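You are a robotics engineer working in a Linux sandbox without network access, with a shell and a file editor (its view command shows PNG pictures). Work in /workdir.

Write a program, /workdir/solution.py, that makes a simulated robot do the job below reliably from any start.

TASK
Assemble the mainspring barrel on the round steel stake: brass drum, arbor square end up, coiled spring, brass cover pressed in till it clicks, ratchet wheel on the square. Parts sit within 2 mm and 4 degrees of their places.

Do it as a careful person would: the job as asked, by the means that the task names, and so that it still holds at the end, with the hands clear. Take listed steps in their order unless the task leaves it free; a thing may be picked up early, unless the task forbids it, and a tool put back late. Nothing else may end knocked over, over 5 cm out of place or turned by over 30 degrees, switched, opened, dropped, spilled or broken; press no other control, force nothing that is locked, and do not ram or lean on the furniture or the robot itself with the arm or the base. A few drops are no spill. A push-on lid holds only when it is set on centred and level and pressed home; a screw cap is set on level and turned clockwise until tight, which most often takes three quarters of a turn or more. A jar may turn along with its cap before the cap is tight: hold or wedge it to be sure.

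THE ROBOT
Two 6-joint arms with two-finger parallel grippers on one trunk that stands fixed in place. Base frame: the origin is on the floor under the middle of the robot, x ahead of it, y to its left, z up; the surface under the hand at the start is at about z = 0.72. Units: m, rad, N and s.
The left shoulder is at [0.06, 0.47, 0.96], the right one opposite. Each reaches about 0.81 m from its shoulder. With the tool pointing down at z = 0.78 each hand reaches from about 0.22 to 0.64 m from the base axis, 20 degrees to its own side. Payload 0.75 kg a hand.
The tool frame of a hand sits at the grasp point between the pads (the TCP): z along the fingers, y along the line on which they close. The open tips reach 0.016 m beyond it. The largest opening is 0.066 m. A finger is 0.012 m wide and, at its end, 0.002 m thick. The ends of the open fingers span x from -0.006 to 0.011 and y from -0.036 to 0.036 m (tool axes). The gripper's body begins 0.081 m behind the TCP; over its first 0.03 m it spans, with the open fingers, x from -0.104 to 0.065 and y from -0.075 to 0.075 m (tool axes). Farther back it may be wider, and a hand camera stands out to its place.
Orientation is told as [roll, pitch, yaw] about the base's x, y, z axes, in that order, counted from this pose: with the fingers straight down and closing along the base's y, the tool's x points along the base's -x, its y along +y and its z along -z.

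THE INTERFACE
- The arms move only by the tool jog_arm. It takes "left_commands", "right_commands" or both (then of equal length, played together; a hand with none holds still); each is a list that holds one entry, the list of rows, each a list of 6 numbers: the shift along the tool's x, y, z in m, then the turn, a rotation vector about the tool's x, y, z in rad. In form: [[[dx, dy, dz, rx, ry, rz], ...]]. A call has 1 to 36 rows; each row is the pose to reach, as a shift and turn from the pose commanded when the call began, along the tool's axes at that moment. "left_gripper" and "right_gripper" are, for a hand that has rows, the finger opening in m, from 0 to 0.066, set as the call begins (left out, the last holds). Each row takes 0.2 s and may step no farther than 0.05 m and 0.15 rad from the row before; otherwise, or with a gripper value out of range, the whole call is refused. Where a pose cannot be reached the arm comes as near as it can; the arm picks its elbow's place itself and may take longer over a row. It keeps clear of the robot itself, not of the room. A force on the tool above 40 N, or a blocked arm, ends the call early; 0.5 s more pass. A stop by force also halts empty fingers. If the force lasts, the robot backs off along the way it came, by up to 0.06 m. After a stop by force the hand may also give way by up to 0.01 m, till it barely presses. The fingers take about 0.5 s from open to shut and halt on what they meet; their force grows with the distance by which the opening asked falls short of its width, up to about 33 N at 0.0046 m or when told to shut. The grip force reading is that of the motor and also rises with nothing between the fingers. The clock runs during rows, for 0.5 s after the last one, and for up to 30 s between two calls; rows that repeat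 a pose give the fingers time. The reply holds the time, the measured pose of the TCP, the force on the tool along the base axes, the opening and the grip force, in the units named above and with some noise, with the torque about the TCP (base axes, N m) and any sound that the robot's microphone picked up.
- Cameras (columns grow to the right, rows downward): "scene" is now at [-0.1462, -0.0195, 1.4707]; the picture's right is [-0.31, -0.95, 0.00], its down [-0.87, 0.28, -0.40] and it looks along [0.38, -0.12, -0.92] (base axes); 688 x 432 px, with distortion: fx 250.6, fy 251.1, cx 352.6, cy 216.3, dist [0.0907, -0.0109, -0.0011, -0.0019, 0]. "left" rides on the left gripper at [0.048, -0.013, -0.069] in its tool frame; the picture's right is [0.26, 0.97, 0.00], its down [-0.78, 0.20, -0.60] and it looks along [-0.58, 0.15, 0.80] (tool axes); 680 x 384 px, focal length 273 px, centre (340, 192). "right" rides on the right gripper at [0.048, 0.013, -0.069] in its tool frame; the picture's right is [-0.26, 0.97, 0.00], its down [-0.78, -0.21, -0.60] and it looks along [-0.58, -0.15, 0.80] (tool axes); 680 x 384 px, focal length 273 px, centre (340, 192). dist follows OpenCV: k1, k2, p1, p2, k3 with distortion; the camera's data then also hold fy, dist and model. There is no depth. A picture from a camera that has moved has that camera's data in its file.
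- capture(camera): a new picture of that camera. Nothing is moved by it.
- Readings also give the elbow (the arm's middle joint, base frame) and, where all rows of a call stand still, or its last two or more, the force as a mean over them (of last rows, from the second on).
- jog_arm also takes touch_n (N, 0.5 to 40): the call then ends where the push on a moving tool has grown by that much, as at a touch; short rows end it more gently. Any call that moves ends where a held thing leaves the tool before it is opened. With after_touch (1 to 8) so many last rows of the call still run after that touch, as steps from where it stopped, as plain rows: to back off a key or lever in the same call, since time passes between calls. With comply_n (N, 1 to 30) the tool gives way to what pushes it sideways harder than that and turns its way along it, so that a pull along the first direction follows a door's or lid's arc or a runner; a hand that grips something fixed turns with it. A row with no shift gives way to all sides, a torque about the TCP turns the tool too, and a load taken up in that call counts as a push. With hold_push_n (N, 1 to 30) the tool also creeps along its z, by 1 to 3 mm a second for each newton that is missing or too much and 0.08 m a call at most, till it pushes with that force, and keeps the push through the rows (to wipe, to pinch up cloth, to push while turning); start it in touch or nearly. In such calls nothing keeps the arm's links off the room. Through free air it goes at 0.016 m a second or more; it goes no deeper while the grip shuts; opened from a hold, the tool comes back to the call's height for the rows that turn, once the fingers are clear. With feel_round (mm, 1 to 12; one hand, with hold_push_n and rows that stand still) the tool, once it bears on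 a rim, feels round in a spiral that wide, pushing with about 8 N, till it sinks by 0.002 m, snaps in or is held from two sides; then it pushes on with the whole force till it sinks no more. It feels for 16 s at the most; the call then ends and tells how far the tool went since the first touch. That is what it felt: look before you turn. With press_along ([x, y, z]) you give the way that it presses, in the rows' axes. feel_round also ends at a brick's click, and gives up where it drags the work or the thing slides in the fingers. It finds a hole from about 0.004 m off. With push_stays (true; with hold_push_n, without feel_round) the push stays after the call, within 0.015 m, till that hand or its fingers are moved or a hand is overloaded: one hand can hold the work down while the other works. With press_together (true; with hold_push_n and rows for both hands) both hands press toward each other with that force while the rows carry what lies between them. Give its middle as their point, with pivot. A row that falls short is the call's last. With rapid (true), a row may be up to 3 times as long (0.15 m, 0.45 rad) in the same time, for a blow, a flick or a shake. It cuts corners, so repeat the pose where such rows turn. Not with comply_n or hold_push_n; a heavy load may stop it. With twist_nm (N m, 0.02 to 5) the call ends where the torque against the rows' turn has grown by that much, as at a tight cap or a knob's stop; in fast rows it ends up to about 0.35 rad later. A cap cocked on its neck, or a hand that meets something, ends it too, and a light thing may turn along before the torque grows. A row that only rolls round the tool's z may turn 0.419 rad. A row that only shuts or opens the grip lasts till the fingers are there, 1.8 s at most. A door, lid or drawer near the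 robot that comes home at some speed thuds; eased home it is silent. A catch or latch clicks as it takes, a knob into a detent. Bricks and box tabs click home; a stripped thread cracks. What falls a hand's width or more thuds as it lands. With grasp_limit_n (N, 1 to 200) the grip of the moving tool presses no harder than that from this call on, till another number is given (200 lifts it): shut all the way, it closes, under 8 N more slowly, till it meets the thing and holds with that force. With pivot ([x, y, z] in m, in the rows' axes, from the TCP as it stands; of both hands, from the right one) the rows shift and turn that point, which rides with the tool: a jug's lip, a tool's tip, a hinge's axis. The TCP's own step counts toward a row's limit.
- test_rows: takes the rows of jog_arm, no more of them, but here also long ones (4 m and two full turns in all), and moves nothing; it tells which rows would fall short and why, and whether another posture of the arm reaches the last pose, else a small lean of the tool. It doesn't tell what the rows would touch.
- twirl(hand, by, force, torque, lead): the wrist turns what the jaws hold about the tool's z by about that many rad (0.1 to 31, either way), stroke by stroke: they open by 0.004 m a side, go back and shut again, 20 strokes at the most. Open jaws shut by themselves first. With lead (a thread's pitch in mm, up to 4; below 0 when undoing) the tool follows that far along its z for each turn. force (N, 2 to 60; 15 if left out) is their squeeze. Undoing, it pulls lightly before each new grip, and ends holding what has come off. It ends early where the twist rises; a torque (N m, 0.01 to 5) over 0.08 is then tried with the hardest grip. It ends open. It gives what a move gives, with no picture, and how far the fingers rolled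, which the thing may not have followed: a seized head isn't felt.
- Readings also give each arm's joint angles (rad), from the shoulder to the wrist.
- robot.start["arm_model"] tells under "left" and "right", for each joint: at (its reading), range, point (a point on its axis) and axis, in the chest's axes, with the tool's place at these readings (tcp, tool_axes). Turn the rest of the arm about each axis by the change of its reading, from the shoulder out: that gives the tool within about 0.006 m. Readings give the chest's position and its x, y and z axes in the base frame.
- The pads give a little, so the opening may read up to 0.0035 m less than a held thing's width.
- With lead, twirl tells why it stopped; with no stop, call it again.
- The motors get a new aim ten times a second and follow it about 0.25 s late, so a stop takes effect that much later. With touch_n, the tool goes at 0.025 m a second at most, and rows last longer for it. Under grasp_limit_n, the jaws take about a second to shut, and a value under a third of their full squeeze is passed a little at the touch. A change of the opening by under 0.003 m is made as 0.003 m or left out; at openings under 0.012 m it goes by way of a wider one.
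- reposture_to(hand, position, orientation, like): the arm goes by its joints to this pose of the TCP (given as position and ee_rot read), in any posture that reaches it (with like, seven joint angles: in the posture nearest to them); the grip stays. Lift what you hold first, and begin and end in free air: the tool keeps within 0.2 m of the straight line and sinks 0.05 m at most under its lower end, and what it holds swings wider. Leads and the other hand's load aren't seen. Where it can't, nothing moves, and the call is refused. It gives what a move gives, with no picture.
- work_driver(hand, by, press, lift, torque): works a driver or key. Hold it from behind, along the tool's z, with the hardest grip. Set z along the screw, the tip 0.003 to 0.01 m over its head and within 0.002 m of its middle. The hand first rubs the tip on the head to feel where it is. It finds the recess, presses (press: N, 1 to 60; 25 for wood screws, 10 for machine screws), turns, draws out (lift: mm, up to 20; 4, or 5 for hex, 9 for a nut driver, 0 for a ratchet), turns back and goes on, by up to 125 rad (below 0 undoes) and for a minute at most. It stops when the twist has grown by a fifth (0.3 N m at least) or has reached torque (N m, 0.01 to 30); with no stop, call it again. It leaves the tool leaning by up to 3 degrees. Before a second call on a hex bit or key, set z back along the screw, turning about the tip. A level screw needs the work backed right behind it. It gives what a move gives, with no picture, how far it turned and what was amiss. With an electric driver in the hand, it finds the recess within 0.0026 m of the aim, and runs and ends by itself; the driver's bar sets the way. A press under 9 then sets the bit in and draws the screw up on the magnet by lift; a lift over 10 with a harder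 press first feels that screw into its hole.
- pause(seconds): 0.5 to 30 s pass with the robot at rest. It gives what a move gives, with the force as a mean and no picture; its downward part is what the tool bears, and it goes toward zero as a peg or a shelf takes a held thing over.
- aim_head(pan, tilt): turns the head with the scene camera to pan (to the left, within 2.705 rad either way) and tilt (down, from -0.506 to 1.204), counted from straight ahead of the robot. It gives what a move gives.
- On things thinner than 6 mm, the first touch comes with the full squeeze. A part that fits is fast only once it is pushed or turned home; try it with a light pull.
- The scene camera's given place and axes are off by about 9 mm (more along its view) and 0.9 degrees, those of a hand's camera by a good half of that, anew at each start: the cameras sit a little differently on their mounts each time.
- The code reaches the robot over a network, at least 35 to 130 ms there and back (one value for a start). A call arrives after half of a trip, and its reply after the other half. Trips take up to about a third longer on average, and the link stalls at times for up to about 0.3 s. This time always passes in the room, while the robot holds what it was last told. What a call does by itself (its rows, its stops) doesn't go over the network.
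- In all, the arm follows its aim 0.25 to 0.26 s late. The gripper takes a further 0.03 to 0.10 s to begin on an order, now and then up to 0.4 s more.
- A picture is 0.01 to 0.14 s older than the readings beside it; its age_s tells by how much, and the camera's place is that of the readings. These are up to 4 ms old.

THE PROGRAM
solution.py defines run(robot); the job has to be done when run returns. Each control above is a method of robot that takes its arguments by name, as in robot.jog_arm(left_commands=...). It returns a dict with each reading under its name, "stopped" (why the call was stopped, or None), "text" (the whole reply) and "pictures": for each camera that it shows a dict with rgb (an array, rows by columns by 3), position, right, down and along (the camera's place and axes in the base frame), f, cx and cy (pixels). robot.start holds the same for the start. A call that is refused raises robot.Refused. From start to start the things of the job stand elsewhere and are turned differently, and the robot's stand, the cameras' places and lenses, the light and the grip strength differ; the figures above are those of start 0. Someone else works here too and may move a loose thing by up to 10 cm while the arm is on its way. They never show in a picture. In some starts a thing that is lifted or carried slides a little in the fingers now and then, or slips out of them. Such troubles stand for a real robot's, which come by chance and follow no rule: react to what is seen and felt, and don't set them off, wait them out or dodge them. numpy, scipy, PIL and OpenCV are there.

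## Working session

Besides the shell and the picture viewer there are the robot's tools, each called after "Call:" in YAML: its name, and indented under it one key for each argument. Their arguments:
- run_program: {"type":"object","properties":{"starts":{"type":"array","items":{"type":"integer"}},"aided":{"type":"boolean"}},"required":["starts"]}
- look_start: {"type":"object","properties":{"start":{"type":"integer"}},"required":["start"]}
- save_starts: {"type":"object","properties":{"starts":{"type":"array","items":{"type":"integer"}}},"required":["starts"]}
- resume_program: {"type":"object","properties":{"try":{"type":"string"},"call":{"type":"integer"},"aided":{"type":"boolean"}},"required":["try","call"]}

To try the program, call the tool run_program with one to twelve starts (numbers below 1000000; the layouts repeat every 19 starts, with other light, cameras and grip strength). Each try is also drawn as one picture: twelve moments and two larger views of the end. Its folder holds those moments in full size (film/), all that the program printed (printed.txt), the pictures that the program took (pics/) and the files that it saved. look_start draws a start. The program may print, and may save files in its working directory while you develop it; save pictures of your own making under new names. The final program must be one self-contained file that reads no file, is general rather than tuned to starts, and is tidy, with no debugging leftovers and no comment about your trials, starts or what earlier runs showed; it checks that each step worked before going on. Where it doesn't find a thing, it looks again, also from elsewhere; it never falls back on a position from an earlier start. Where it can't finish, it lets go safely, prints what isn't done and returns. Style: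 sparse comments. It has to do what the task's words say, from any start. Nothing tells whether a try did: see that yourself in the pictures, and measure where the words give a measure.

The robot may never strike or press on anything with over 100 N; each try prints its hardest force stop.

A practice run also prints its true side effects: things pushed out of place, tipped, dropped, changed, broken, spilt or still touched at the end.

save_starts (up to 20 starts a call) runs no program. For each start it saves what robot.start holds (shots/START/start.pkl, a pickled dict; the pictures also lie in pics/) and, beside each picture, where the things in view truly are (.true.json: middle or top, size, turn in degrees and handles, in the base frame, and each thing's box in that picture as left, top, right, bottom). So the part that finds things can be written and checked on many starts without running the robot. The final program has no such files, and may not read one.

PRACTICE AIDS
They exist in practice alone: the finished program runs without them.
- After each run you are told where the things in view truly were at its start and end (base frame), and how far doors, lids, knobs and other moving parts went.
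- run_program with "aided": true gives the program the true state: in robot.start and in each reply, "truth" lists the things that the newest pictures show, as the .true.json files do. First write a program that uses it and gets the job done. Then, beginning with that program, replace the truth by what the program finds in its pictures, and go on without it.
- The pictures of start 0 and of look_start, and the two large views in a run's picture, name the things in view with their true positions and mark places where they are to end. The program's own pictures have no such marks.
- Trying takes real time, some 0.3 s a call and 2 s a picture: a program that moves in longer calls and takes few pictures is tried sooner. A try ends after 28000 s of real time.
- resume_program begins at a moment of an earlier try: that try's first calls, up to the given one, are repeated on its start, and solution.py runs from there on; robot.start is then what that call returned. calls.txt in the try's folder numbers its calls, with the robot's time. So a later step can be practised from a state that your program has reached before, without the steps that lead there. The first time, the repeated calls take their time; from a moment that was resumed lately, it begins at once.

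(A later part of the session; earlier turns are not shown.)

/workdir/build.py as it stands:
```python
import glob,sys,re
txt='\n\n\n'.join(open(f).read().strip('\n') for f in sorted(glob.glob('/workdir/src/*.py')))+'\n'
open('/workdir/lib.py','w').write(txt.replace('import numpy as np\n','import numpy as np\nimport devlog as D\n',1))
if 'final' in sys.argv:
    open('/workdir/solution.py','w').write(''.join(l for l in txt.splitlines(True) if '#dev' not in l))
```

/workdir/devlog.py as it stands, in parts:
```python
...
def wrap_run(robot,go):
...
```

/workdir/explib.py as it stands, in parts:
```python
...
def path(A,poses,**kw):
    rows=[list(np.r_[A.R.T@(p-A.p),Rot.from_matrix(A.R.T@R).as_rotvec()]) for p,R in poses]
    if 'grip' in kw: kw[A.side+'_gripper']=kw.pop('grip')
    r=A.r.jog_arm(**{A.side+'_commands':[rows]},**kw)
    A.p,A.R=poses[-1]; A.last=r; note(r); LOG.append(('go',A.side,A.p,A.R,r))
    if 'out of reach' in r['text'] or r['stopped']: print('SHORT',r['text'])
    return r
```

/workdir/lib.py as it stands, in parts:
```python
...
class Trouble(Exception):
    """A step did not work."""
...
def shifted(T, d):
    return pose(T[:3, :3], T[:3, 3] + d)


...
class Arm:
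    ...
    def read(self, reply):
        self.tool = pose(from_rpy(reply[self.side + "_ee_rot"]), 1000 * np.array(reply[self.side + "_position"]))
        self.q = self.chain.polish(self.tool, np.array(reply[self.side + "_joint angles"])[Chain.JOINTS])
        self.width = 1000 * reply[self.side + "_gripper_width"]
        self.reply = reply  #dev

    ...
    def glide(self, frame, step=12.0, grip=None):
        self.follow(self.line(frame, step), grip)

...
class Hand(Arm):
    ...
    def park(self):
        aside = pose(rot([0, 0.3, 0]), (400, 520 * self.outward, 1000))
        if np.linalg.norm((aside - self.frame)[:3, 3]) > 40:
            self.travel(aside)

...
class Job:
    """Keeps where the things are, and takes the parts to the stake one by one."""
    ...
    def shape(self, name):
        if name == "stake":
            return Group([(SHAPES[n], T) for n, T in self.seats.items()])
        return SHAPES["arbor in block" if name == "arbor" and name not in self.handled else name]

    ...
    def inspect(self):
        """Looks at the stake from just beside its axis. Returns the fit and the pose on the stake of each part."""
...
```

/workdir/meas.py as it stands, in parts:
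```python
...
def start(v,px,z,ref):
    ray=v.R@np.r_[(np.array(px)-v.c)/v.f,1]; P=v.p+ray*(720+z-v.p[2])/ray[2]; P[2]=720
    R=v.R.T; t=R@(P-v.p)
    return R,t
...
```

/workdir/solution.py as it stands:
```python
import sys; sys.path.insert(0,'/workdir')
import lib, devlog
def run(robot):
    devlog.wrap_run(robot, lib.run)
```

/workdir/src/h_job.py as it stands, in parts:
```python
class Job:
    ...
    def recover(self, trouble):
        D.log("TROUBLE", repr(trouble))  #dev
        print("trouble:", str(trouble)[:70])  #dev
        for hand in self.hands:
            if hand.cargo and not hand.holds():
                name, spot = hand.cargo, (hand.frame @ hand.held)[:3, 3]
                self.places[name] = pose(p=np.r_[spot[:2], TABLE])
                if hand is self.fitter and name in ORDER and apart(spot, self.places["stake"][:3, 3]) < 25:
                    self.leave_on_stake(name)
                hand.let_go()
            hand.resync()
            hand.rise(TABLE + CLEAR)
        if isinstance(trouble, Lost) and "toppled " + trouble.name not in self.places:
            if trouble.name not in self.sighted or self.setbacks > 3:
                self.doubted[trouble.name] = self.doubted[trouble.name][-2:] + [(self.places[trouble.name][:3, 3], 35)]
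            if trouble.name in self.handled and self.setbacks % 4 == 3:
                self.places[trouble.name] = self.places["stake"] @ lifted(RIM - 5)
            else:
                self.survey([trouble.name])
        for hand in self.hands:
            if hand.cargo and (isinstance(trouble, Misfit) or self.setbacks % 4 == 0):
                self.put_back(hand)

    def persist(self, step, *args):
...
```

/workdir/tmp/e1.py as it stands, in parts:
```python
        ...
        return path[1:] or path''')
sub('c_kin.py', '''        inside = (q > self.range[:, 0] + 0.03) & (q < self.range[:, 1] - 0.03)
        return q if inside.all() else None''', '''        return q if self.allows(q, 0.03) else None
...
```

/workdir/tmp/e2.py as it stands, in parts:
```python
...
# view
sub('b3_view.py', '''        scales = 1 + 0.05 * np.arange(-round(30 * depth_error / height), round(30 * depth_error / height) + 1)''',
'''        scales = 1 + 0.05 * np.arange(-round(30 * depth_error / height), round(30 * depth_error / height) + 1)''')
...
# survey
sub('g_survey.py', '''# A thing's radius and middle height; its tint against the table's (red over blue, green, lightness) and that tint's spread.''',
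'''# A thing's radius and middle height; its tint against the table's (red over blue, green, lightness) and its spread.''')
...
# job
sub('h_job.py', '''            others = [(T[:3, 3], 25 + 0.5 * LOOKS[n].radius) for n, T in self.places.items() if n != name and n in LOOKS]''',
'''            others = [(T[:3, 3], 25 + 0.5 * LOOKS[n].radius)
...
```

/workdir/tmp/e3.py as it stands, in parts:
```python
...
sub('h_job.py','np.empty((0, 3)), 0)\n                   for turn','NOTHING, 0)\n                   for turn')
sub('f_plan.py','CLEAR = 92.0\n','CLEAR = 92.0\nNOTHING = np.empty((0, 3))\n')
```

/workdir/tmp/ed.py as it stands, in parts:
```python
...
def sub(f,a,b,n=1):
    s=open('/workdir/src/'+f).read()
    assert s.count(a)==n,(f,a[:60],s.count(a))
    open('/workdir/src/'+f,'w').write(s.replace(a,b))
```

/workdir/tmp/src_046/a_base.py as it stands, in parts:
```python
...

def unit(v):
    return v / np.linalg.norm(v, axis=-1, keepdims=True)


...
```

```bash
cd /workdir; cat > tmp/sol_giveup.py <<'EOF'
import sys; sys.path.insert(0,'/workdir')
import lib, devlog
def run(robot):
    x=[t for t in robot.start['truth'] if t['name']=='round steel stake']
    mode=bool(x) and x[0]['centre'][0]<0.45
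    def enter(self,name):
        if name=='drum': return old(self,name)
        self.inspect()
        raise RuntimeError('staged')
    old=lib.Job.enter; lib.Job.enter=enter
    if mode:
        def pb(self,hand): raise lib.Trouble('staged')
        lib.Job.put_back=pb
        def enter2(self,name):
            self.fitter.glide(lib.shifted(self.fitter.frame,lib.UP*10))
            raise RuntimeError('staged')
        lib.Job.enter=enter2
    print('mode',mode)
    devlog.wrap_run(robot, lib.run)
EOF
cp tmp/sol_giveup.py solution.py; python3 -c "import solution; print('ok')"
```

```text
ok
```

Call:
run_program:
  starts: [174,176]
  aided: true

```text
start 174: the program ran to its end; ended at 100 s after 67 calls; force stops 0; side effects: none; picture: runs/047_start174/film.png
truly, at the start (base frame, m): toothed barrel drum middle [0.292, 0.165, 0.731], turned 74.0 degrees; barrel arbor middle [0.341, 0.284, 0.758], turned -65.0 degrees; coiled mainspring middle [0.337, -0.02, 0.727], turned 67.0 degrees; ratchet wheel middle [0.455, -0.07, 0.726], turned 89.0 degrees; barrel cover middle [0.461, -0.194, 0.725], turned 161.0 degrees; round steel stake middle [0.42, 0.1, 0.735], turned -90.0 degrees; arbor block middle [0.341, 0.284, 0.731], turned -65.0 degrees; solder reel middle [0.545, 0.205, 0.732], turned 90.0 degrees; socket switch middle [0.578, 0.084, 0.751], turned to -12.0 degrees (shut -12.0, open 12.0); steel parts tray middle [0.56, 0.325, 0.729], turned 92.0 degrees; soldering iron rest middle [0.67, 0.23, 0.736], turned 90.0 degrees
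truly, at the end (base frame, m): toothed barrel drum middle [0.29, 0.165, 0.731], turned 76.0 degrees; barrel arbor middle [0.341, 0.284, 0.758], turned -65.0 degrees; coiled mainspring middle [0.337, -0.02, 0.727], turned 67.0 degrees; ratchet wheel middle [0.455, -0.07, 0.726], turned 89.0 degrees; barrel cover middle [0.461, -0.194, 0.725], turned 161.0 degrees; tub lid middle [0.538, -0.625, 0.756], turned 90.0 degrees; black screw tub middle [0.538, -0.625, 0.739], turned 90.0 degrees; arbor block middle [0.341, 0.284, 0.731], turned -65.0 degrees; steel parts tray middle [0.56, 0.325, 0.729], turned 92.0 degrees; solder reel middle [0.545, 0.205, 0.732], turned 90.0 degrees; stacked circuit board middle [0.721, -0.68, 0.746], turned 90.0 degrees
truly, parts that move: socket switch turns from -12 (shut) to 12 (open) degrees: -12 at the start, -12 to -12 on the way, -12 at the end
mode True
Not done: drum, arbor, spring, cover, ratchet, because staged.

start 176: the program ran to its end; ended at 168 s after 104 calls; force stops 0; side effects: none; picture: runs/047_start176/film.png
truly, at the start (base frame, m): toothed barrel drum middle [0.572, 0.211, 0.731], turned -91.0 degrees; barrel arbor middle [0.474, 0.266, 0.758], turned -71.0 degrees; coiled mainspring middle [0.371, 0.166, 0.727], turned 38.0 degrees; ratchet wheel middle [0.505, -0.018, 0.726], turned -178.0 degrees; barrel cover middle [0.412, -0.05, 0.725], turned -31.0 degrees; arbor block middle [0.474, 0.266, 0.731], turned -71.0 degrees; round steel stake middle [0.52, 0.1, 0.735], turned -90.0 degrees; solder reel middle [0.645, 0.205, 0.732], turned 90.0 degrees; steel parts tray middle [0.66, 0.325, 0.729], turned 92.0 degrees
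truly, at the end (base frame, m): toothed barrel drum middle [0.521, 0.1, 0.757], turned 35.0 degrees; barrel arbor middle [0.411, 0.079, 0.748], turned -103.0 degrees; coiled mainspring middle [0.371, 0.166, 0.727], turned 38.0 degrees; ratchet wheel middle [0.505, -0.018, 0.726], turned -178.0 degrees; barrel cover middle [0.412, -0.05, 0.725], turned -31.0 degrees; tub lid middle [0.638, -0.625, 0.756], turned 90.0 degrees; black screw tub middle [0.638, -0.625, 0.739], turned 90.0 degrees; arbor block middle [0.473, 0.265, 0.731], turned -71.0 degrees; steel parts tray middle [0.66, 0.325, 0.729], turned 92.0 degrees
truly, parts that move: socket switch turns from -12 (shut) to 12 (open) degrees: -12 at the start, -12 to -12 on the way, -12 at the end; lighter button slides from 0 (shut) to 4 (open) mm: -0 at the start, -0 to -0 on the way, -0 at the end
mode False
Not done: arbor, spring, cover, ratchet, because staged.
```

```bash
cd /workdir; python3 - <<'EOF'
import sys
sys.path.insert(0,'tmp')
from ed import sub
sub('a_base.py','def unit(v):','# Geometry\n\ndef unit(v):')
def head(f,t):
    s=open('src/'+f).read()
    open('src/'+f,'w').write(f'# {t}\n\n'+s)
head('b1_shape.py','Shapes of the things')
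head('b3_view.py','Finding shapes in the pictures of the hand cameras')
head('c_kin.py','Arms and hands')
head('f_plan.py','Choosing postures')
head('g_survey.py','The overview from the head camera')
head('h_job.py','The job')
EOF
python3 build.py final; wc solution.py; grep -n "D\.\|#dev\|truth\|open(\|pickle\|print(" solution.py; grep -n "#" solution.py; cat > tmp/unused.py <<'EOF'
import ast,collections,re
src=open('/workdir/solution.py').read(); t=ast.parse(src)
loads=collections.Counter(n.id for n in ast.walk(t) if isinstance(n,ast.Name) and isinstance(n.ctx,ast.Load))
attrs=collections.Counter(n.attr for n in ast.walk(t) if isinstance(n,ast.Attribute) and isinstance(n.ctx,ast.Load))
for n in ast.walk(t):
    if isinstance(n,(ast.FunctionDef,ast.ClassDef)) and not loads[n.name] and not attrs[n.name] and not n.name.startswith('__'): print('def',n.name)
    if isinstance(n,ast.Attribute) and isinstance(n.ctx,ast.Store) and not attrs[n.attr]: print('attr',n.attr,n.lineno)
    if isinstance(n,ast.FunctionDef):
        l={m.id for m in ast.walk(n) if isinstance(m,ast.Name) and isinstance(m.ctx,ast.Load)}
        for m in ast.walk(n):
            if isinstance(m,ast.Name) and isinstance(m.ctx,ast.Store) and m.id not in l and m.id!='_': print('local',n.name,m.id)
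        for a in n.args.args:
            if a.arg not in l and a.arg!='self': print('arg',n.name,a.arg)
for n in t.body:
    if isinstance(n,ast.Assign):
        for m in ast.walk(n):
            if isinstance(m,ast.Name) and isinstance(m.ctx,ast.Store) and not loads[m.id]: print('global',m.id)
    if isinstance(n,(ast.Import,ast.ImportFrom)):
        for a in n.names:
            if not loads[a.asname or a.name]: print('import',a.name)
print('triple blank' , re.findall(r'\n\n\n\n|\n\n\n    ',src))
EOF
python3 tmp/unused.py
```

```text
 1594  9329 74565 solution.py
1592:        print(f"Not done: {', '.join(name for name in ORDER if name not in job.done)}, because {trouble}.")
1594:        print("The barrel is assembled.")
30:# Geometry
120:# Shapes of the things
261:# The pose of a part that has fallen over, on its place.
276:# The share of a shape's edges that has to show for it to count as seen.
281:# Over the table: a part's foot when seated, and where it enters. Over its foot: its top, and the finger tips.
299:# Finding shapes in the pictures of the hand cameras
559:# Arms and hands
631:# Friction keeps each joint this far from its aim: while its angle grows, and while it shrinks.
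933:            # The opening tells to which of its steps the fingers have slid.
950:# Choosing postures
992:# The overview from the head camera
996:# A thing's radius and middle height; its tint against the table's (red over blue, green, lightness) and its spread.
1048:        # Glare and cast change the bright wood more than they change the things on it.
1066:# The job
1084:    # Finding things
1120:        # A look-alike of another size seems to hover, or to be sunk in the table.
1233:    # Fetching
1320:        # For a low hold the finger tips go down till they rest on the part's disc, or on the table.
1425:    # Fitting
triple blank ['\n\n\n    ']
```

```bash
cd /workdir; python3 - <<'EOF'
s=open('build.py').read()
s=s.replace("""    open('/workdir/solution.py','w').write(''.join(l for l in txt.splitlines(True) if '#dev' not in l))""",
"""    out=''.join(l for l in txt.splitlines(True) if '#dev' not in l).replace('\\n\\n\\n    ','\\n\\n    ')
    open('/workdir/solution.py','w').write(out)""")
open('build.py','w').write(s)
EOF
python3 build.py final; python3 tmp/unused.py; cd /tmp && cp /workdir/solution.py /tmp/soltest.py && python3 -c "import soltest; print('ok')"; cd /workdir; sed -n 1425,1595p solution.py
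```

```text
triple blank []
ok
    # Fitting

    def axis_point(self, name, z):
        """The point, z over the table, on the axis that the part goes onto."""
        stake = self.places["stake"]
        if name in ("cover", "ratchet"):
            point = apply(stake @ self.seats["arbor"], UP * PARTS["arbor"].top)
        else:
            point = (stake @ self.seats.get("drum", np.eye(4)))[:3, 3]
        return np.r_[point[:2], stake[2, 3] + z]

    def over_axis(self, z):
        """The fitting hand's pose that has its part on the axis, z over the table."""
        hand = self.fitter
        frame = stance(self.stake_yaw, self.axis_point(hand.cargo, z), hand.held)
        if hand.cargo == "ratchet":
            turn = wrap(heading(self.places["stake"] @ self.seats["arbor"]) - heading(frame @ hand.held), np.pi / 2)
            frame = stance(self.stake_yaw + turn, self.axis_point(hand.cargo, z), hand.held)
        return frame

    def height(self):
        return (self.fitter.frame @ self.fitter.held - self.places["stake"])[2, 3]

    def line_up(self, z, within, offset=np.zeros(3)):
        """Has the part hover on the axis, clear of a height."""
        hand = self.fitter
        hand.glide(self.over_axis(z + 5), step=4)
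        if not self.refind(hand, hand.look_past_cargo(), "stake", 6, 1, 0.002, least=0.8):
            raise Trouble("the stake was not seen past the part")
        hand.trim(self.axis_point(hand.cargo, z + 1) + offset, hand.held[:3, 3], within)

    def enter(self, name):
        hand, part = self.fitter, PARTS[name]
        self.inspect()
        if name == "spring":
            self.line_up(PARTS["arbor"].seat + PARTS["arbor"].top, 1.5)
        elif part.entry < 70:
            hand.glide(self.over_axis(CLEAR - 20))
        for attempt in range(5):
            offset = rot(UP * 2.1 * attempt)[0] * 0.7 * (attempt > 1)
            self.line_up(part.entry, 0.5, offset)
            for force in (0, 1.5, 2.5, 3.5):
                if force:
                    hand.stir(self.axis_point(name, 0) + offset, hand.held[:3, 3], force)
                inside = self.over_axis(SPRING_RELEASE if name == "spring" else part.entry - 8)
                hand.sink(shifted(inside, offset), hand.held[:3, 3])
                if self.height() < part.entry - (4.5 if name == "spring" else 2.5):
                    return
        raise Misfit(f"the {name} did not go in")

    def press(self):
        hand = self.fitter
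        for _ in range(11):
            if hand.snapped:
                return
            step = hand.lean_on(-2.5 * UP, hand.held[:3, 3])
            hand.send([hand.aim + step * s for s in (0.33, 0.67, 1)])

    def seat(self, name):
        hand, part = self.fitter, PARTS[name]
        hand.snapped = False
        for force in (0, 1.5, 2.5):
            if force:
                hand.stir(self.axis_point(name, 0), hand.held[:3, 3], force)
            hand.sink(self.over_axis(SPRING_RELEASE if name == "spring" else part.seat - 5), hand.held[:3, 3])
            if name == "spring" or self.height() < part.seat + (4.5 if name == "cover" else 2.5):
                break
        if name == "cover":
            self.press()
        hand.relax()
        if name == "spring":
            hand.inch_up(self.places["stake"][2, 3] + RIM + 0.8)
        if name == "ratchet":
            hand.trim(self.places["stake"][:3, 3], hand.held[:3, 3], 0.4)
        self.leave_on_stake(name)
        hand.let_go({"arbor": 6, "spring": 3.5}.get(name, 14))
        hand.rise(TABLE + CLEAR)

    def leave_on_stake(self, name):
        turn = heading(inv(self.places["stake"]) @ self.fitter.frame @ self.fitter.held)
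        self.seats[name] = spun(turn) @ lifted(PARTS[name].seat)
        del self.places[name]

    def check(self, name):
        """Looks whether a part sits in its place; if not, it counts as loose again."""
        part = PARTS[name]
        for _ in range(2):
            fit, S = self.inspect()[name]
            slack = {"ratchet": 3.5, "cover": 4 if self.fitter.snapped else 1}.get(name, 2.5)
            if fit > 1 and apart(S[:3, 3], (0, 0)) < 2 and S[2, 3] < part.seat + slack:
                return
        del self.seats[name]
        self.places[name] = self.places["stake"] @ (S if fit > 1 else lifted((part.entry + part.seat) / 2))
        raise Trouble(f"the {name} is not in its place")

    def recover(self, trouble):
        for hand in self.hands:
            if hand.cargo and not hand.holds():
                name, spot = hand.cargo, (hand.frame @ hand.held)[:3, 3]
                self.places[name] = pose(p=np.r_[spot[:2], TABLE])
                if hand is self.fitter and name in ORDER and apart(spot, self.places["stake"][:3, 3]) < 25:
                    self.leave_on_stake(name)
                hand.let_go()
            hand.resync()
            hand.rise(TABLE + CLEAR)
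        if isinstance(trouble, Lost) and "toppled " + trouble.name not in self.places:
            if trouble.name not in self.sighted or self.setbacks > 3:
                self.doubted[trouble.name] = self.doubted[trouble.name][-2:] + [(self.places[trouble.name][:3, 3], 35)]
            if trouble.name in self.handled and self.setbacks % 4 == 3:
                self.places[trouble.name] = self.places["stake"] @ lifted(RIM - 5)
            else:
                self.survey([trouble.name])
        for hand in self.hands:
            if hand.cargo and (isinstance(trouble, Misfit) or self.setbacks % 4 == 0):
                self.put_back(hand)

    def persist(self, step, *args):
        trouble = None
        for self.setbacks in range(13):
            try:
                if trouble:
                    self.recover(trouble)
                return step(*args)
            except (Trouble, self.robot.Refused, np.linalg.LinAlgError) as new:
                trouble = new
        raise trouble

    def fit(self, name):
        if name not in self.seats:
            if self.fitter.cargo != name:
                self.fetch(name)
            self.enter(name)
            self.seat(name)
        self.check(name)

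    def assemble(self):
        for hand in self.hands:
            self.persist(hand.get_ready)
        self.survey(("stake", "drum", "spring", "arbor", "cover", "ratchet"))
        self.fitter, self.helper = sorted(self.hands, key=lambda hand: sum(
            apart(hand.chain.shoulder, self.places[name][:3, 3]) for name in ("stake", "arbor")))
        self.persist(self.take_bearings)
        for name in ORDER:
            self.persist(self.fit, name)
            self.done.append(name)
        self.fitter.park()

    def give_up(self):
        """Puts down what the hands hold, on a bare spot or else where they are, and takes them away."""
        for hand in self.hands:
            for put in (self.put_back, Hand.set_down, None):
                    hand.resync()
                    hand.rise(TABLE + CLEAR)
                    if not hand.holds():
                        hand.park()
                    elif put:
                        put(hand)


def run(robot):
    job = Job(robot)
    try:
        job.assemble()
    except Exception as trouble:
        job.give_up()
        print(f"Not done: {', '.join(name for name in ORDER if name not in job.done)}, because {trouble}.")
    else:
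        print("The barrel is assembled.")
```

```bash
cd /workdir; python3 - <<'EOF'
import sys
sys.path.insert(0,'tmp')
from ed import sub
sub('h_job.py','''        print("trouble:", str(trouble)[:70])  #dev
''','''        print(f"Trying again, because {trouble}.")
''')
sub('h_job.py','''            self.done.append(name)
        self.fitter.park()''','''            self.done.append(name)
        self.persist(self.fitter.park)''')
EOF
python3 build.py final; python3 tmp/unused.py; cp solution.py tmp/final_a.py; cd /tmp && cp /workdir/solution.py /tmp/soltest.py && python3 -c "import soltest; print('ok')"; head -5 /workdir/runs/046_start178/calls.txt
```

```text
triple blank []
ok
1 0.8 s reposture_to
2 3.8 s jog_arm
3 5.4 s jog_arm
4 5.4 s capture
5 7.0 s jog_arm
```

Call:
run_program:
  starts: [190,191,192,193,194,195,196,197,198,199,200,201]

```text
start 190: the program ran to its end; ended at 442 s after 287 calls; force stops 0; side effects: none; picture: runs/048_start190/film.png
truly, at the start (base frame, m): toothed barrel drum middle [0.315, 0.176, 0.731], turned 76.0 degrees; barrel arbor middle [0.405, 0.2, 0.758], turned -85.0 degrees; coiled mainspring middle [0.44, 0.11, 0.727], turned 66.0 degrees; ratchet wheel middle [0.32, -0.096, 0.726], turned 10.0 degrees; barrel cover middle [0.33, -0.326, 0.725], turned 128.0 degrees; arbor block middle [0.405, 0.2, 0.731], turned -85.0 degrees; round steel stake middle [0.42, 0.0, 0.735], turned -90.0 degrees; solder reel middle [0.545, 0.105, 0.732], turned 90.0 degrees; steel parts tray middle [0.56, 0.225, 0.729], turned 92.0 degrees; socket switch middle [0.578, -0.016, 0.751], turned to -12.0 degrees (shut -12.0, open 12.0); lighter button middle [0.687, -0.162, 0.725], slid to -0.0 (shut 0.0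, open 0.004); soldering iron rest middle [0.67, 0.13, 0.736], turned 90.0 degrees; orange lighter middle [0.723, -0.164, 0.725], turned -174.0 degrees
truly, at the end (base frame, m): toothed barrel drum middle [0.42, -0.001, 0.757], turned -30.0 degrees; barrel arbor middle [0.42, -0.001, 0.766], turned -121.0 degrees; ratchet wheel middle [0.421, -0.001, 0.783], turned 59.0 degrees; barrel cover middle [0.42, -0.001, 0.772], turned -165.0 degrees; tub lid middle [0.538, -0.725, 0.756], turned 90.0 degrees; black screw tub middle [0.538, -0.725, 0.739], turned 90.0 degrees; arbor block middle [0.404, 0.2, 0.731], turned -85.0 degrees; steel parts tray middle [0.56, 0.225, 0.729], turned 92.0 degrees
truly, parts that move: socket switch turns from -12 (shut) to 12 (open) degrees: -12 at the start, -12 to -12 on the way, -12 at the end; lighter button slides from 0 (shut) to 4 (open) mm: -0 at the start, -0 to -0 on the way, -0 at the end
Trying again, because the drum was not found.
The barrel is assembled.

start 191: the program ran to its end; ended at 475 s after 298 calls; force stops 0; side effects: none; picture: runs/048_start191/film.png
truly, at the start (base frame, m): toothed barrel drum middle [0.397, 0.131, 0.731], turned 168.0 degrees; barrel arbor middle [0.456, 0.241, 0.758], turned -87.0 degrees; coiled mainspring middle [0.334, -0.146, 0.727], turned -38.0 degrees; ratchet wheel middle [0.33, -0.043, 0.726], turned -90.0 degrees; barrel cover middle [0.494, -0.094, 0.725], turned 62.0 degrees; arbor block middle [0.456, 0.241, 0.731], turned -87.0 degrees; steel parts tray middle [0.56, 0.225, 0.729], turned 92.0 degrees; solder reel middle [0.545, 0.105, 0.732], turned 90.0 degrees; round steel stake middle [0.42, 0.0, 0.735], turned -90.0 degrees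; socket switch middle [0.578, -0.016, 0.751], turned to -12.0 degrees (shut -12.0, open 12.0); soldering iron rest middle [0.67, 0.13, 0.736], turned 90.0 degrees
truly, at the end (base frame, m): toothed barrel drum middle [0.421, -0.001, 0.757], turned 130.0 degrees; barrel arbor middle [0.421, 0.0, 0.766], turned -132.0 degrees; ratchet wheel middle [0.421, -0.001, 0.783], turned -42.0 degrees; barrel cover middle [0.421, -0.001, 0.772], turned -86.0 degrees; tub lid middle [0.538, -0.725, 0.756], turned 90.0 degrees; black screw tub middle [0.538, -0.725, 0.739], turned 90.0 degrees; arbor block middle [0.456, 0.239, 0.731], turned -87.0 degrees; steel parts tray middle [0.56, 0.225, 0.729], turned 92.0 degrees
truly, parts that move: socket switch turns from -12 (shut) to 12 (open) degrees: -12 at the start, -12 to -12 on the way, -12 at the end; meter dial turns from 0 (shut) to -100 (open) degrees: -0 at the start, -0 to -0 on the way, -0 at the end
The barrel is assembled.

start 192: the program ran to its end; ended at 458 s after 303 calls; force stops 0; side effects: none; picture: runs/048_start192/film.png
truly, at the start (base frame, m): toothed barrel drum middle [0.417, 0.325, 0.731], turned 115.0 degrees; barrel arbor middle [0.598, 0.337, 0.758], turned -66.0 degrees; coiled mainspring middle [0.432, -0.082, 0.727], turned 81.0 degrees; ratchet wheel middle [0.451, 0.053, 0.726], turned 59.0 degrees; barrel cover middle [0.526, -0.146, 0.725], turned 64.0 degrees; round steel stake middle [0.57, 0.1, 0.735], turned -90.0 degrees; arbor block middle [0.598, 0.337, 0.731], turned -66.0 degrees
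truly, at the end (base frame, m): toothed barrel drum middle [0.57, 0.101, 0.757], turned 41.0 degrees; barrel arbor middle [0.57, 0.101, 0.766], turned -101.0 degrees; ratchet wheel middle [0.571, 0.101, 0.783], turned -11.0 degrees; barrel cover middle [0.57, 0.101, 0.772], turned 87.0 degrees; arbor block middle [0.599, 0.336, 0.731], turned -66.0 degrees; tub lid middle [0.688, -0.625, 0.756], turned 90.0 degrees; black screw tub middle [0.688, -0.625, 0.739], turned 90.0 degrees
truly, parts that move: socket switch turns from -12 (shut) to 12 (open) degrees: -12 at the start, -12 to -12 on the way, -12 at the end
Trying again, because the cover has slid to the very tips of the fingers.
The barrel is assembled.

start 193: the program ran to its end; ended at 519 s after 357 calls; force stops 1, the hardest at 42 N; side effects: none; picture: runs/048_start193/film.png
truly, at the start (base frame, m): toothed barrel drum middle [0.292, 0.165, 0.731], turned 74.0 degrees; barrel arbor middle [0.341, 0.284, 0.758], turned -65.0 degrees; coiled mainspring middle [0.337, -0.02, 0.727], turned 67.0 degrees; ratchet wheel middle [0.455, -0.07, 0.726], turned 89.0 degrees; barrel cover middle [0.461, -0.194, 0.725], turned 161.0 degrees; round steel stake middle [0.42, 0.1, 0.735], turned -90.0 degrees; arbor block middle [0.341, 0.284, 0.731], turned -65.0 degrees; solder reel middle [0.545, 0.205, 0.732], turned 90.0 degrees; socket switch middle [0.578, 0.084, 0.751], turned to -12.0 degrees (shut -12.0, open 12.0); steel parts tray middle [0.56, 0.325, 0.729], turned 92.0 degrees; lighter button middle [0.687, -0.062, 0.725], slid to -0.0 (shut 0.0, open 0.004)
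truly, at the end (base frame, m): toothed barrel drum middle [0.419, 0.1, 0.757], turned 67.0 degrees; barrel arbor middle [0.42, 0.1, 0.766], turned -84.0 degrees; ratchet wheel middle [0.419, 0.099, 0.783], turned 95.0 degrees; barrel cover middle [0.419, 0.1, 0.772], turned -83.0 degrees; tub lid middle [0.538, -0.625, 0.756], turned 90.0 degrees; black screw tub middle [0.538, -0.625, 0.739], turned 90.0 degrees; arbor block middle [0.341, 0.284, 0.731], turned -65.0 degrees; steel parts tray middle [0.56, 0.325, 0.729], turned 92.0 degrees; solder reel middle [0.545, 0.205, 0.732], turned 90.0 degrees
truly, parts that move: socket switch turns from -12 (shut) to 12 (open) degrees: -12 at the start, -12 to -12 on the way, -12 at the end; lighter button slides from 0 (shut) to 4 (open) mm: -0 at the start, -0 to -0 on the way, -0 at the end; red power button slides from 0 (shut) to 3 (open) mm: -0 at the start, -0 to -0 on the way, -0 at the end
Trying again, because the left arm stopped short: stopped in row 3 (left hand): the force on the tool passed its limit at 42 N (the readings are from after the stop); the commanded pose is now the measured one.
The barrel is assembled.

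start 194: the program ran to its end; ended at 570 s after 362 calls; force stops 0; side effects: none; picture: runs/048_start194/film.png
truly, at the start (base frame, m): toothed barrel drum middle [0.484, 0.101, 0.731], turned -149.0 degrees; barrel arbor middle [0.389, 0.21, 0.758], turned -125.0 degrees; coiled mainspring middle [0.522, -0.296, 0.727], turned 107.0 degrees; ratchet wheel middle [0.435, -0.112, 0.726], turned -153.0 degrees; barrel cover middle [0.375, 0.092, 0.725], turned 21.0 degrees; arbor block middle [0.389, 0.21, 0.731], turned -125.0 degrees; round steel stake middle [0.47, 0.0, 0.735], turned -90.0 degrees; solder reel middle [0.595, 0.105, 0.732], turned 90.0 degrees; steel parts tray middle [0.61, 0.225, 0.729], turned 92.0 degrees; socket switch middle [0.628, -0.016, 0.751], turned to -12.0 degrees (shut -12.0, open 12.0); soldering iron rest middle [0.72, 0.13, 0.736], turned 90.0 degrees; lighter button middle [0.737, -0.162, 0.725], slid to -0.0 (shut 0.0, open 0.004)
truly, at the end (base frame, m): toothed barrel drum middle [0.47, 0.0, 0.757], turned -39.0 degrees; barrel arbor middle [0.47, 0.0, 0.766], turned -160.0 degrees; ratchet wheel middle [0.47, 0.0, 0.783], turned -160.0 degrees; barrel cover middle [0.47, 0.0, 0.772], turned -14.0 degrees; tub lid middle [0.588, -0.725, 0.756], turned 90.0 degrees; black screw tub middle [0.588, -0.725, 0.739], turned 90.0 degrees; arbor block middle [0.39, 0.208, 0.731], turned -125.0 degrees
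truly, parts that move: socket switch turns from -12 (shut) to 12 (open) degrees: -12 at the start, -12 to -12 on the way, -12 at the end; lighter button slides from 0 (shut) to 4 (open) mm: -0 at the start, -0 to -0 on the way, -0 at the end
Trying again, because the spring has slid to the very tips of the fingers.
Trying again, because the ratchet was not found.
The barrel is assembled.

start 195: the program ran to its end; ended at 421 s after 276 calls; force stops 0; side effects: none; picture: runs/048_start195/film.png
truly, at the start (base frame, m): toothed barrel drum middle [0.572, 0.211, 0.731], turned -91.0 degrees; barrel arbor middle [0.474, 0.266, 0.758], turned -71.0 degrees; coiled mainspring middle [0.371, 0.166, 0.727], turned 38.0 degrees; ratchet wheel middle [0.505, -0.018, 0.726], turned -178.0 degrees; barrel cover middle [0.412, -0.05, 0.725], turned -31.0 degrees; arbor block middle [0.474, 0.266, 0.731], turned -71.0 degrees; round steel stake middle [0.52, 0.1, 0.735], turned -90.0 degrees; solder reel middle [0.645, 0.205, 0.732], turned 90.0 degrees; steel parts tray middle [0.66, 0.325, 0.729], turned 92.0 degrees; socket switch middle [0.678, 0.084, 0.751], turned to -12.0 degrees (shut -12.0, open 12.0)
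truly, at the end (base frame, m): toothed barrel drum middle [0.521, 0.1, 0.757], turned 35.0 degrees; barrel arbor middle [0.52, 0.1, 0.766], turned -103.0 degrees; ratchet wheel middle [0.52, 0.101, 0.783], turned 166.0 degrees; barrel cover middle [0.521, 0.1, 0.772], turned -3.0 degrees; tub lid middle [0.638, -0.625, 0.756], turned 90.0 degrees; arbor block middle [0.474, 0.266, 0.731], turned -71.0 degrees; black screw tub middle [0.638, -0.625, 0.739], turned 90.0 degrees; steel parts tray middle [0.66, 0.325, 0.729], turned 92.0 degrees
truly, parts that move: socket switch turns from -12 (shut) to 12 (open) degrees: -12 at the start, -12 to -12 on the way, -12 at the end
The barrel is assembled.

start 196: the program ran to its end; ended at 658 s after 401 calls; force stops 0; side effects: none; picture: runs/048_start196/film.png
truly, at the start (base frame, m): toothed barrel drum middle [0.532, -0.175, 0.731], turned -22.0 degrees; barrel arbor middle [0.52, 0.19, 0.758], turned -85.0 degrees; coiled mainspring middle [0.437, 0.216, 0.727], turned -9.0 degrees; ratchet wheel middle [0.413, -0.259, 0.726], turned -69.0 degrees; barrel cover middle [0.429, -0.117, 0.725], turned -88.0 degrees; round steel stake middle [0.52, 0.0, 0.735], turned -90.0 degrees; arbor block middle [0.52, 0.19, 0.731], turned -85.0 degrees; socket switch middle [0.678, -0.015, 0.751], turned to -12.0 degrees (shut -12.0, open 12.0); solder reel middle [0.645, 0.105, 0.732], turned 90.0 degrees
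truly, at the end (base frame, m): toothed barrel drum middle [0.521, -0.001, 0.757], turned 173.0 degrees; barrel arbor middle [0.521, -0.001, 0.766], turned -128.0 degrees; ratchet wheel middle [0.52, -0.001, 0.783], turned -38.0 degrees; barrel cover middle [0.521, -0.001, 0.772], turned 64.0 degrees; tub lid middle [0.638, -0.725, 0.756], turned 90.0 degrees; black screw tub middle [0.638, -0.725, 0.739], turned 90.0 degrees
truly, parts that move: socket switch turns from -12 (shut) to 12 (open) degrees: -12 at the start, -12 to -12 on the way, -12 at the end; red power button slides from 0 (shut) to 3 (open) mm: -0 at the start, -0 to -0 on the way, -0 at the end
Trying again, because the cover has slid to the very tips of the fingers.
Trying again, because the left arm stopped short: stopped in row 7 (left hand): the held thing left the tool; the commanded pose is now the measured one.
The barrel is assembled.

start 197: the program ran to its end; ended at 384 s after 277 calls; force stops 0; side effects: none; picture: runs/048_start197/film.png
truly, at the start (base frame, m): toothed barrel drum middle [0.319, 0.261, 0.731], turned -142.0 degrees; barrel arbor middle [0.256, 0.385, 0.758], turned -90.0 degrees; coiled mainspring middle [0.29, -0.115, 0.727], turned -94.0 degrees; ratchet wheel middle [0.265, -0.03, 0.726], turned -122.0 degrees; barrel cover middle [0.279, 0.065, 0.725], turned 12.0 degrees; round steel stake middle [0.37, 0.15, 0.735], turned -90.0 degrees; arbor block middle [0.256, 0.385, 0.731], turned -90.0 degrees; socket switch middle [0.528, 0.135, 0.751], turned to -12.0 degrees (shut -12.0, open 12.0); steel parts tray middle [0.51, 0.375, 0.729], turned 92.0 degrees; solder reel middle [0.495, 0.255, 0.732], turned 90.0 degrees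; lighter button middle [0.637, -0.012, 0.725], slid to -0.0 (shut 0.0, open 0.004)
truly, at the end (base frame, m): 
truly, parts that move: socket switch turns from -12 (shut) to 12 (open) degrees: -12 at the start, -12 to -12 on the way, -12 at the end; lighter button slides from 0 (shut) to 4 (open) mm: -0 at the start, -0 to -0 on the way, -0 at the end; clock recess bush turns from -3 (shut) to 3 (open) degrees: -0 at the start, -0 to -0 on the way, -0 at the end
Trying again, because the spring was not found.
Trying again, because the left arm stopped short: stopped in row 8 (left hand): the held thing left the tool; the commanded pose is now the measured one.
The barrel is assembled.

start 198: the program ran to its end; ended at 551 s after 359 calls; force stops 0; side effects: none; picture: runs/048_start198/film.png
truly, at the start (base frame, m): toothed barrel drum middle [0.405, -0.102, 0.731], turned -18.0 degrees; barrel arbor middle [0.332, 0.2, 0.758], turned -58.0 degrees; coiled mainspring middle [0.426, 0.142, 0.727], turned 158.0 degrees; ratchet wheel middle [0.403, -0.264, 0.726], turned -107.0 degrees; barrel cover middle [0.301, 0.016, 0.725], turned 7.0 degrees; round steel stake middle [0.42, 0.0, 0.735], turned -90.0 degrees; arbor block middle [0.332, 0.2, 0.731], turned -58.0 degrees; socket switch middle [0.578, -0.016, 0.751], turned to -12.0 degrees (shut -12.0, open 12.0); solder reel middle [0.545, 0.105, 0.732], turned 90.0 degrees; steel parts tray middle [0.56, 0.225, 0.729], turned 92.0 degrees
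truly, at the end (base frame, m): toothed barrel drum middle [0.421, -0.001, 0.757], turned 42.0 degrees; barrel arbor middle [0.421, -0.001, 0.766], turned -87.0 degrees; ratchet wheel middle [0.421, -0.001, 0.783], turned 3.0 degrees; barrel cover middle [0.421, -0.001, 0.772], turned -16.0 degrees; tub lid middle [0.538, -0.725, 0.756], turned 90.0 degrees; black screw tub middle [0.538, -0.725, 0.739], turned 90.0 degrees; arbor block middle [0.333, 0.199, 0.731], turned -58.0 degrees; steel parts tray middle [0.56, 0.225, 0.729], turned 92.0 degrees
truly, parts that move: socket switch turns from -12 (shut) to 12 (open) degrees: -12 at the start, -12 to -12 on the way, -12 at the end; lighter button slides from 0 (shut) to 4 (open) mm: -0 at the start, -0 to -0 on the way, -0 at the end; red power button slides from 0 (shut) to 3 (open) mm: -0 at the start, -0 to -0 on the way, -0 at the end
Trying again, because the ratchet has slid to the very tips of the fingers.
The barrel is assembled.

start 199: the program ran to its end; ended at 443 s after 303 calls; force stops 0; side effects: none; picture: runs/048_start199/film.png
truly, at the start (base frame, m): toothed barrel drum middle [0.388, 0.16, 0.731], turned 172.0 degrees; barrel arbor middle [0.408, 0.286, 0.758], turned -106.0 degrees; coiled mainspring middle [0.307, 0.25, 0.727], turned -140.0 degrees; ratchet wheel middle [0.463, 0.139, 0.726], turned -51.0 degrees; barrel cover middle [0.399, -0.122, 0.725], turned -32.0 degrees; round steel stake middle [0.42, 0.05, 0.735], turned -90.0 degrees; arbor block middle [0.408, 0.286, 0.731], turned -106.0 degrees; socket switch middle [0.578, 0.034, 0.751], turned to -12.0 degrees (shut -12.0, open 12.0); solder reel middle [0.545, 0.155, 0.732], turned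 90.0 degrees; steel parts tray middle [0.56, 0.275, 0.729], turned 92.0 degrees; lighter button middle [0.687, -0.112, 0.725], slid to -0.0 (shut 0.0, open 0.004); soldering iron rest middle [0.67, 0.18, 0.736], turned 90.0 degrees
truly, at the end (base frame, m): toothed barrel drum middle [0.42, 0.05, 0.757], turned 95.0 degrees; barrel arbor middle [0.42, 0.05, 0.766], turned -155.0 degrees; ratchet wheel middle [0.421, 0.05, 0.783], turned -65.0 degrees; barrel cover middle [0.42, 0.05, 0.772], turned 15.0 degrees; tub lid middle [0.538, -0.675, 0.756], turned 90.0 degrees; black screw tub middle [0.538, -0.675, 0.739], turned 90.0 degrees; arbor block middle [0.41, 0.284, 0.731], turned -105.0 degrees; steel parts tray middle [0.56, 0.275, 0.729], turned 92.0 degrees
truly, parts that move: socket switch turns from -12 (shut) to 12 (open) degrees: -12 at the start, -12 to -12 on the way, -12 at the end; lighter button slides from 0 (shut) to 4 (open) mm: -0 at the start, -0 to -0 on the way, -0 at the end; red power button slides from 0 (shut) to 3 (open) mm: -0 at the start, -0 to -0 on the way, -0 at the end
Trying again, because the left arm stopped short: stopped in row 4 (left hand): the held thing left the tool; the commanded pose is now the measured one.
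The barrel is assembled.

start 200: the program ran to its end; ended at 327 s after 138 calls; force stops 0; side effects: none; picture: runs/048_start200/film.png
truly, at the start (base frame, m): toothed barrel drum middle [0.499, 0.107, 0.731], turned 75.0 degrees; barrel arbor middle [0.412, 0.192, 0.758], turned -80.0 degrees; coiled mainspring middle [0.48, -0.199, 0.727], turned 126.0 degrees; ratchet wheel middle [0.452, -0.096, 0.726], turned -6.0 degrees; barrel cover middle [0.573, -0.094, 0.725], turned 116.0 degrees; arbor block middle [0.412, 0.192, 0.731], turned -80.0 degrees; round steel stake middle [0.52, 0.0, 0.735], turned -90.0 degrees; socket switch middle [0.678, -0.016, 0.751], turned to -12.0 degrees (shut -12.0, open 12.0); solder reel middle [0.645, 0.105, 0.732], turned 90.0 degrees
truly, at the end (base frame, m): toothed barrel drum middle [0.522, -0.001, 0.757], turned 110.0 degrees; barrel arbor middle [0.522, 0.004, 0.765], turned -13.0 degrees; coiled mainspring middle [0.48, -0.199, 0.727], turned 126.0 degrees; ratchet wheel middle [0.452, -0.096, 0.726], turned -6.0 degrees; barrel cover middle [0.573, -0.094, 0.725], turned 116.0 degrees; tub lid middle [0.638, -0.725, 0.756], turned 90.0 degrees; black screw tub middle [0.638, -0.725, 0.739], turned 90.0 degrees; arbor block middle [0.413, 0.192, 0.731], turned -80.0 degrees
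truly, parts that move: socket switch turns from -12 (shut) to 12 (open) degrees: -12 at the start, -12 to -12 on the way, -12 at the end
Trying again, because the arbor is not in its place.
Trying again, because the arbor was not found.
Trying again, because the arbor was not found.
Trying again, because no pose of the hand reaches there.
Trying again, because no pose of the hand reaches there.
Trying again, because no pose of the hand reaches there.
Trying again, because no pose of the hand reaches there.
Trying again, because no pose of the hand reaches there.
Trying again, because no pose of the hand reaches there.
Trying again, because no pose of the hand reaches there.
Trying again, because no pose of the hand reaches there.
Trying again, because no pose of the hand reaches there.
Not done: arbor, spring, cover, ratchet, because no pose of the hand reaches there.

start 201: the program ran to its end; ended at 510 s after 330 calls; force stops 0; side effects: none; picture: runs/048_start201/film.png
truly, at the start (base frame, m): toothed barrel drum middle [0.412, -0.155, 0.731], turned -86.0 degrees; barrel arbor middle [0.439, 0.205, 0.758], turned -63.0 degrees; coiled mainspring middle [0.533, -0.224, 0.727], turned -110.0 degrees; ratchet wheel middle [0.427, 0.081, 0.726], turned -169.0 degrees; barrel cover middle [0.333, 0.057, 0.725], turned 35.0 degrees; arbor block middle [0.439, 0.205, 0.731], turned -63.0 degrees; round steel stake middle [0.47, 0.0, 0.735], turned -90.0 degrees; solder reel middle [0.595, 0.105, 0.732], turned 90.0 degrees; socket switch middle [0.628, -0.016, 0.751], turned to -12.0 degrees (shut -12.0, open 12.0); steel parts tray middle [0.61, 0.225, 0.729], turned 92.0 degrees; lighter button middle [0.737, -0.162, 0.725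], slid to -0.0 (shut 0.0, open 0.004)
truly, at the end (base frame, m): toothed barrel drum middle [0.47, 0.0, 0.757], turned -131.0 degrees; barrel arbor middle [0.47, 0.0, 0.766], turned -112.0 degrees; ratchet wheel middle [0.47, 0.0, 0.783], turned 158.0 degrees; barrel cover middle [0.47, 0.0, 0.772], turned -12.0 degrees; tub lid middle [0.588, -0.725, 0.756], turned 90.0 degrees; black screw tub middle [0.588, -0.725, 0.739], turned 90.0 degrees; arbor block middle [0.439, 0.205, 0.731], turned -63.0 degrees
truly, parts that move: socket switch turns from -12 (shut) to 12 (open) degrees: -12 at the start, -12 to -12 on the way, -12 at the end; lighter button slides from 0 (shut) to 4 (open) mm: -0 at the start, -0 to -0 on the way, -0 at the end; meter dial turns from 0 (shut) to -100 (open) degrees: -0 at the start, -0 to -0 on the way, -0 at the end
Trying again, because the left arm stopped short: stopped in row 5 (left hand): the held thing left the tool; the commanded pose is now the measured one.
The barrel is assembled.
```

```bash
cd /workdir; ls runs/048_start200 runs/048_start200/pics | head -70 | tr '\n' ' '; echo; sed -n 58,138p runs/048_start200/calls.txt | tr '\n' ';'; cat crop.py
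```

```text
runs/048_start200: calls.txt film film.png pics printed.txt solution.py  runs/048_start200/pics: 000_left.json 000_left.png 000_right.json 000_right.png 000_scene.json 000_scene.png 005_left.json 005_left.png 007_left.json 007_left.png 012_right.json 012_right.png 014_right.json 014_right.png 016_scene.json 016_scene.png 020_left.json 020_left.png 023_left.json 023_left.png 026_left.json 026_left.png 028_left.json 028_left.png 032_left.json 032_left.png 035_left.json 035_left.png 037_left.json 037_left.png 046_left.json 046_left.png 050_left.json 050_left.png 054_left.json 054_left.png 078_left.json 078_left.png 082_left.json 082_left.png 086_left.json 086_left.png 088_left.json 088_left.png 100_left.json 100_left.png 104_left.json 104_left.png 108_left.json 108_left.png 146_left.json 146_left.png 148_left.json 148_left.png 154_left.json 154_left.png 159_scene.json 159_scene.png 162_left.json 162_left.png 166_left.json 
58 79.8 s jog_arm;59 81.1 s jog_arm;60 82.1 s jog_arm;61 83.4 s jog_arm;62 85.4 s jog_arm;63 87.1 s jog_arm;64 88.5 s jog_arm;65 88.5 s capture;66 92.6 s test_rows;67 95.9 s jog_arm;68 96.0 s capture;69 97.2 s test_rows;70 98.5 s jog_arm;71 98.6 s capture;72 101.5 s jog_arm;73 101.5 s capture;74 102.7 s jog_arm;75 103.7 s jog_arm;76 105.0 s jog_arm;77 106.4 s jog_arm;78 107.7 s jog_arm;79 108.7 s jog_arm;80 110.6 s jog_arm;81 112.6 s jog_arm;82 114.8 s jog_arm;83 114.8 s capture;84 115.0 s test_rows;85 118.3 s jog_arm;86 118.3 s capture;87 123.3 s jog_arm;88 126.1 s jog_arm;89 126.1 s capture;90 127.4 s jog_arm;91 128.4 s jog_arm;92 129.3 s jog_arm;93 130.7 s jog_arm;94 132.0 s jog_arm;95 133.5 s jog_arm;96 134.8 s jog_arm;97 142.4 s jog_arm;98 143.7 s jog_arm;99 145.1 s jog_arm;100 146.4 s jog_arm;101 154.0 s jog_arm;102 155.4 s jog_arm;103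 156.7 s jog_arm;104 158.1 s jog_arm;105 165.7 s jog_arm;106 167.0 s jog_arm;107 168.3 s jog_arm;108 169.7 s jog_arm;109 171.1 s jog_arm;110 172.4 s jog_arm;111 173.8 s jog_arm;112 181.3 s jog_arm;113 182.7 s jog_arm;114 184.1 s jog_arm;115 185.4 s jog_arm;116 186.4 s jog_arm;117 187.7 s jog_arm;118 189.7 s jog_arm;119 191.2 s jog_arm;120 192.6 s jog_arm;121 192.6 s capture;122 200.8 s jog_arm;123 200.8 s capture;124 208.8 s test_rows;125 216.9 s jog_arm;126 223.2 s jog_arm;127 223.3 s capture;128 261.1 s jog_arm;129 262.6 s jog_arm;130 263.8 s aim_head;131 263.8 s capture;132 264.2 s test_rows;133 269.2 s jog_arm;134 269.2 s capture;135 299.2 s test_rows;136 304.5 s jog_arm;137 304.5 s capture;138 326.9 s jog_arm;import sys,pickle,cv2,numpy as np
# crop.py out scale run:call[:x0,y0,x1,y1] ...
ims=[];C={}
for a in sys.argv[3:]:
    p=a.split(':'); R=C.setdefault(p[0],None) or pickle.load(open(f'runs/{p[0]}/rec.pkl','rb')); C[p[0]]=R
    im=list(R['log'][int(p[1])-1][2]['pictures'].values())[0]['rgb'][...,::-1]
    x0,y0,x1,y1=map(int,p[2].split(',')) if len(p)>2 else (170,60,510,384)
    im=cv2.resize(im[y0:y1,x0:x1],None,fx=float(sys.argv[2]),fy=float(sys.argv[2]),interpolation=cv2.INTER_CUBIC).copy()
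    cv2.putText(im,p[0][4:]+':'+p[1],(2,12),0,.4,(255,0,255)); ims.append(im)
n=int(sys.argv[1]); H=max(i.shape[0] for i in ims); W=max(i.shape[1] for i in ims)
ims=[np.pad(i,((0,H-i.shape[0]),(0,W-i.shape[1]),(0,0))) for i in ims]+[np.zeros((H,W,3),np.uint8)]*(-len(ims)%n)
cv2.imwrite('tmp/s.png',np.vstack([np.hstack(ims[i:i+n]) for i in range(0,len(ims),n)]))
```

```bash
cd /workdir; cat > tmp/pcrop.py <<'EOF'
import sys,cv2,numpy as np,glob
# pcrop.py cols scale run n n n [box]
cols,sc,run=int(sys.argv[1]),float(sys.argv[2]),sys.argv[3]
box=(170,60,510,384); ims=[]
for a in sys.argv[4:]:
    if ',' in a: box=tuple(map(int,a.split(','))); continue
    f=glob.glob(f'runs/{run}/pics/{int(a):03d}_*.png')[0]
    im=cv2.imread(f)[box[1]:box[3],box[0]:box[2]]
    im=cv2.resize(im,None,fx=sc,fy=sc,interpolation=cv2.INTER_CUBIC).copy(); cv2.putText(im,a,(2,12),0,.45,(255,0,255)); ims.append(im)
H=max(i.shape[0] for i in ims); W=max(i.shape[1] for i in ims)
ims=[np.pad(i,((0,H-i.shape[0]),(0,W-i.shape[1]),(0,0))) for i in ims]+[np.zeros((H,W,3),np.uint8)]*(-len(ims)%cols)
cv2.imwrite('tmp/s.png',np.vstack([np.hstack(ims[i:i+cols]) for i in range(0,len(ims),cols)]))
EOF
ls runs/048_start200/pics/*.png | xargs -n1 basename | tr '\n' ' '; python3 tmp/pcrop.py 3 1.3 048_start200 100 104 108 146 148 154
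```

```text
000_left.png 000_right.png 000_scene.png 005_left.png 007_left.png 012_right.png 014_right.png 016_scene.png 020_left.png 023_left.png 026_left.png 028_left.png 032_left.png 035_left.png 037_left.png 046_left.png 050_left.png 054_left.png 078_left.png 082_left.png 086_left.png 088_left.png 100_left.png 104_left.png 108_left.png 146_left.png 148_left.png 154_left.png 159_scene.png 162_left.png 166_left.png 
```

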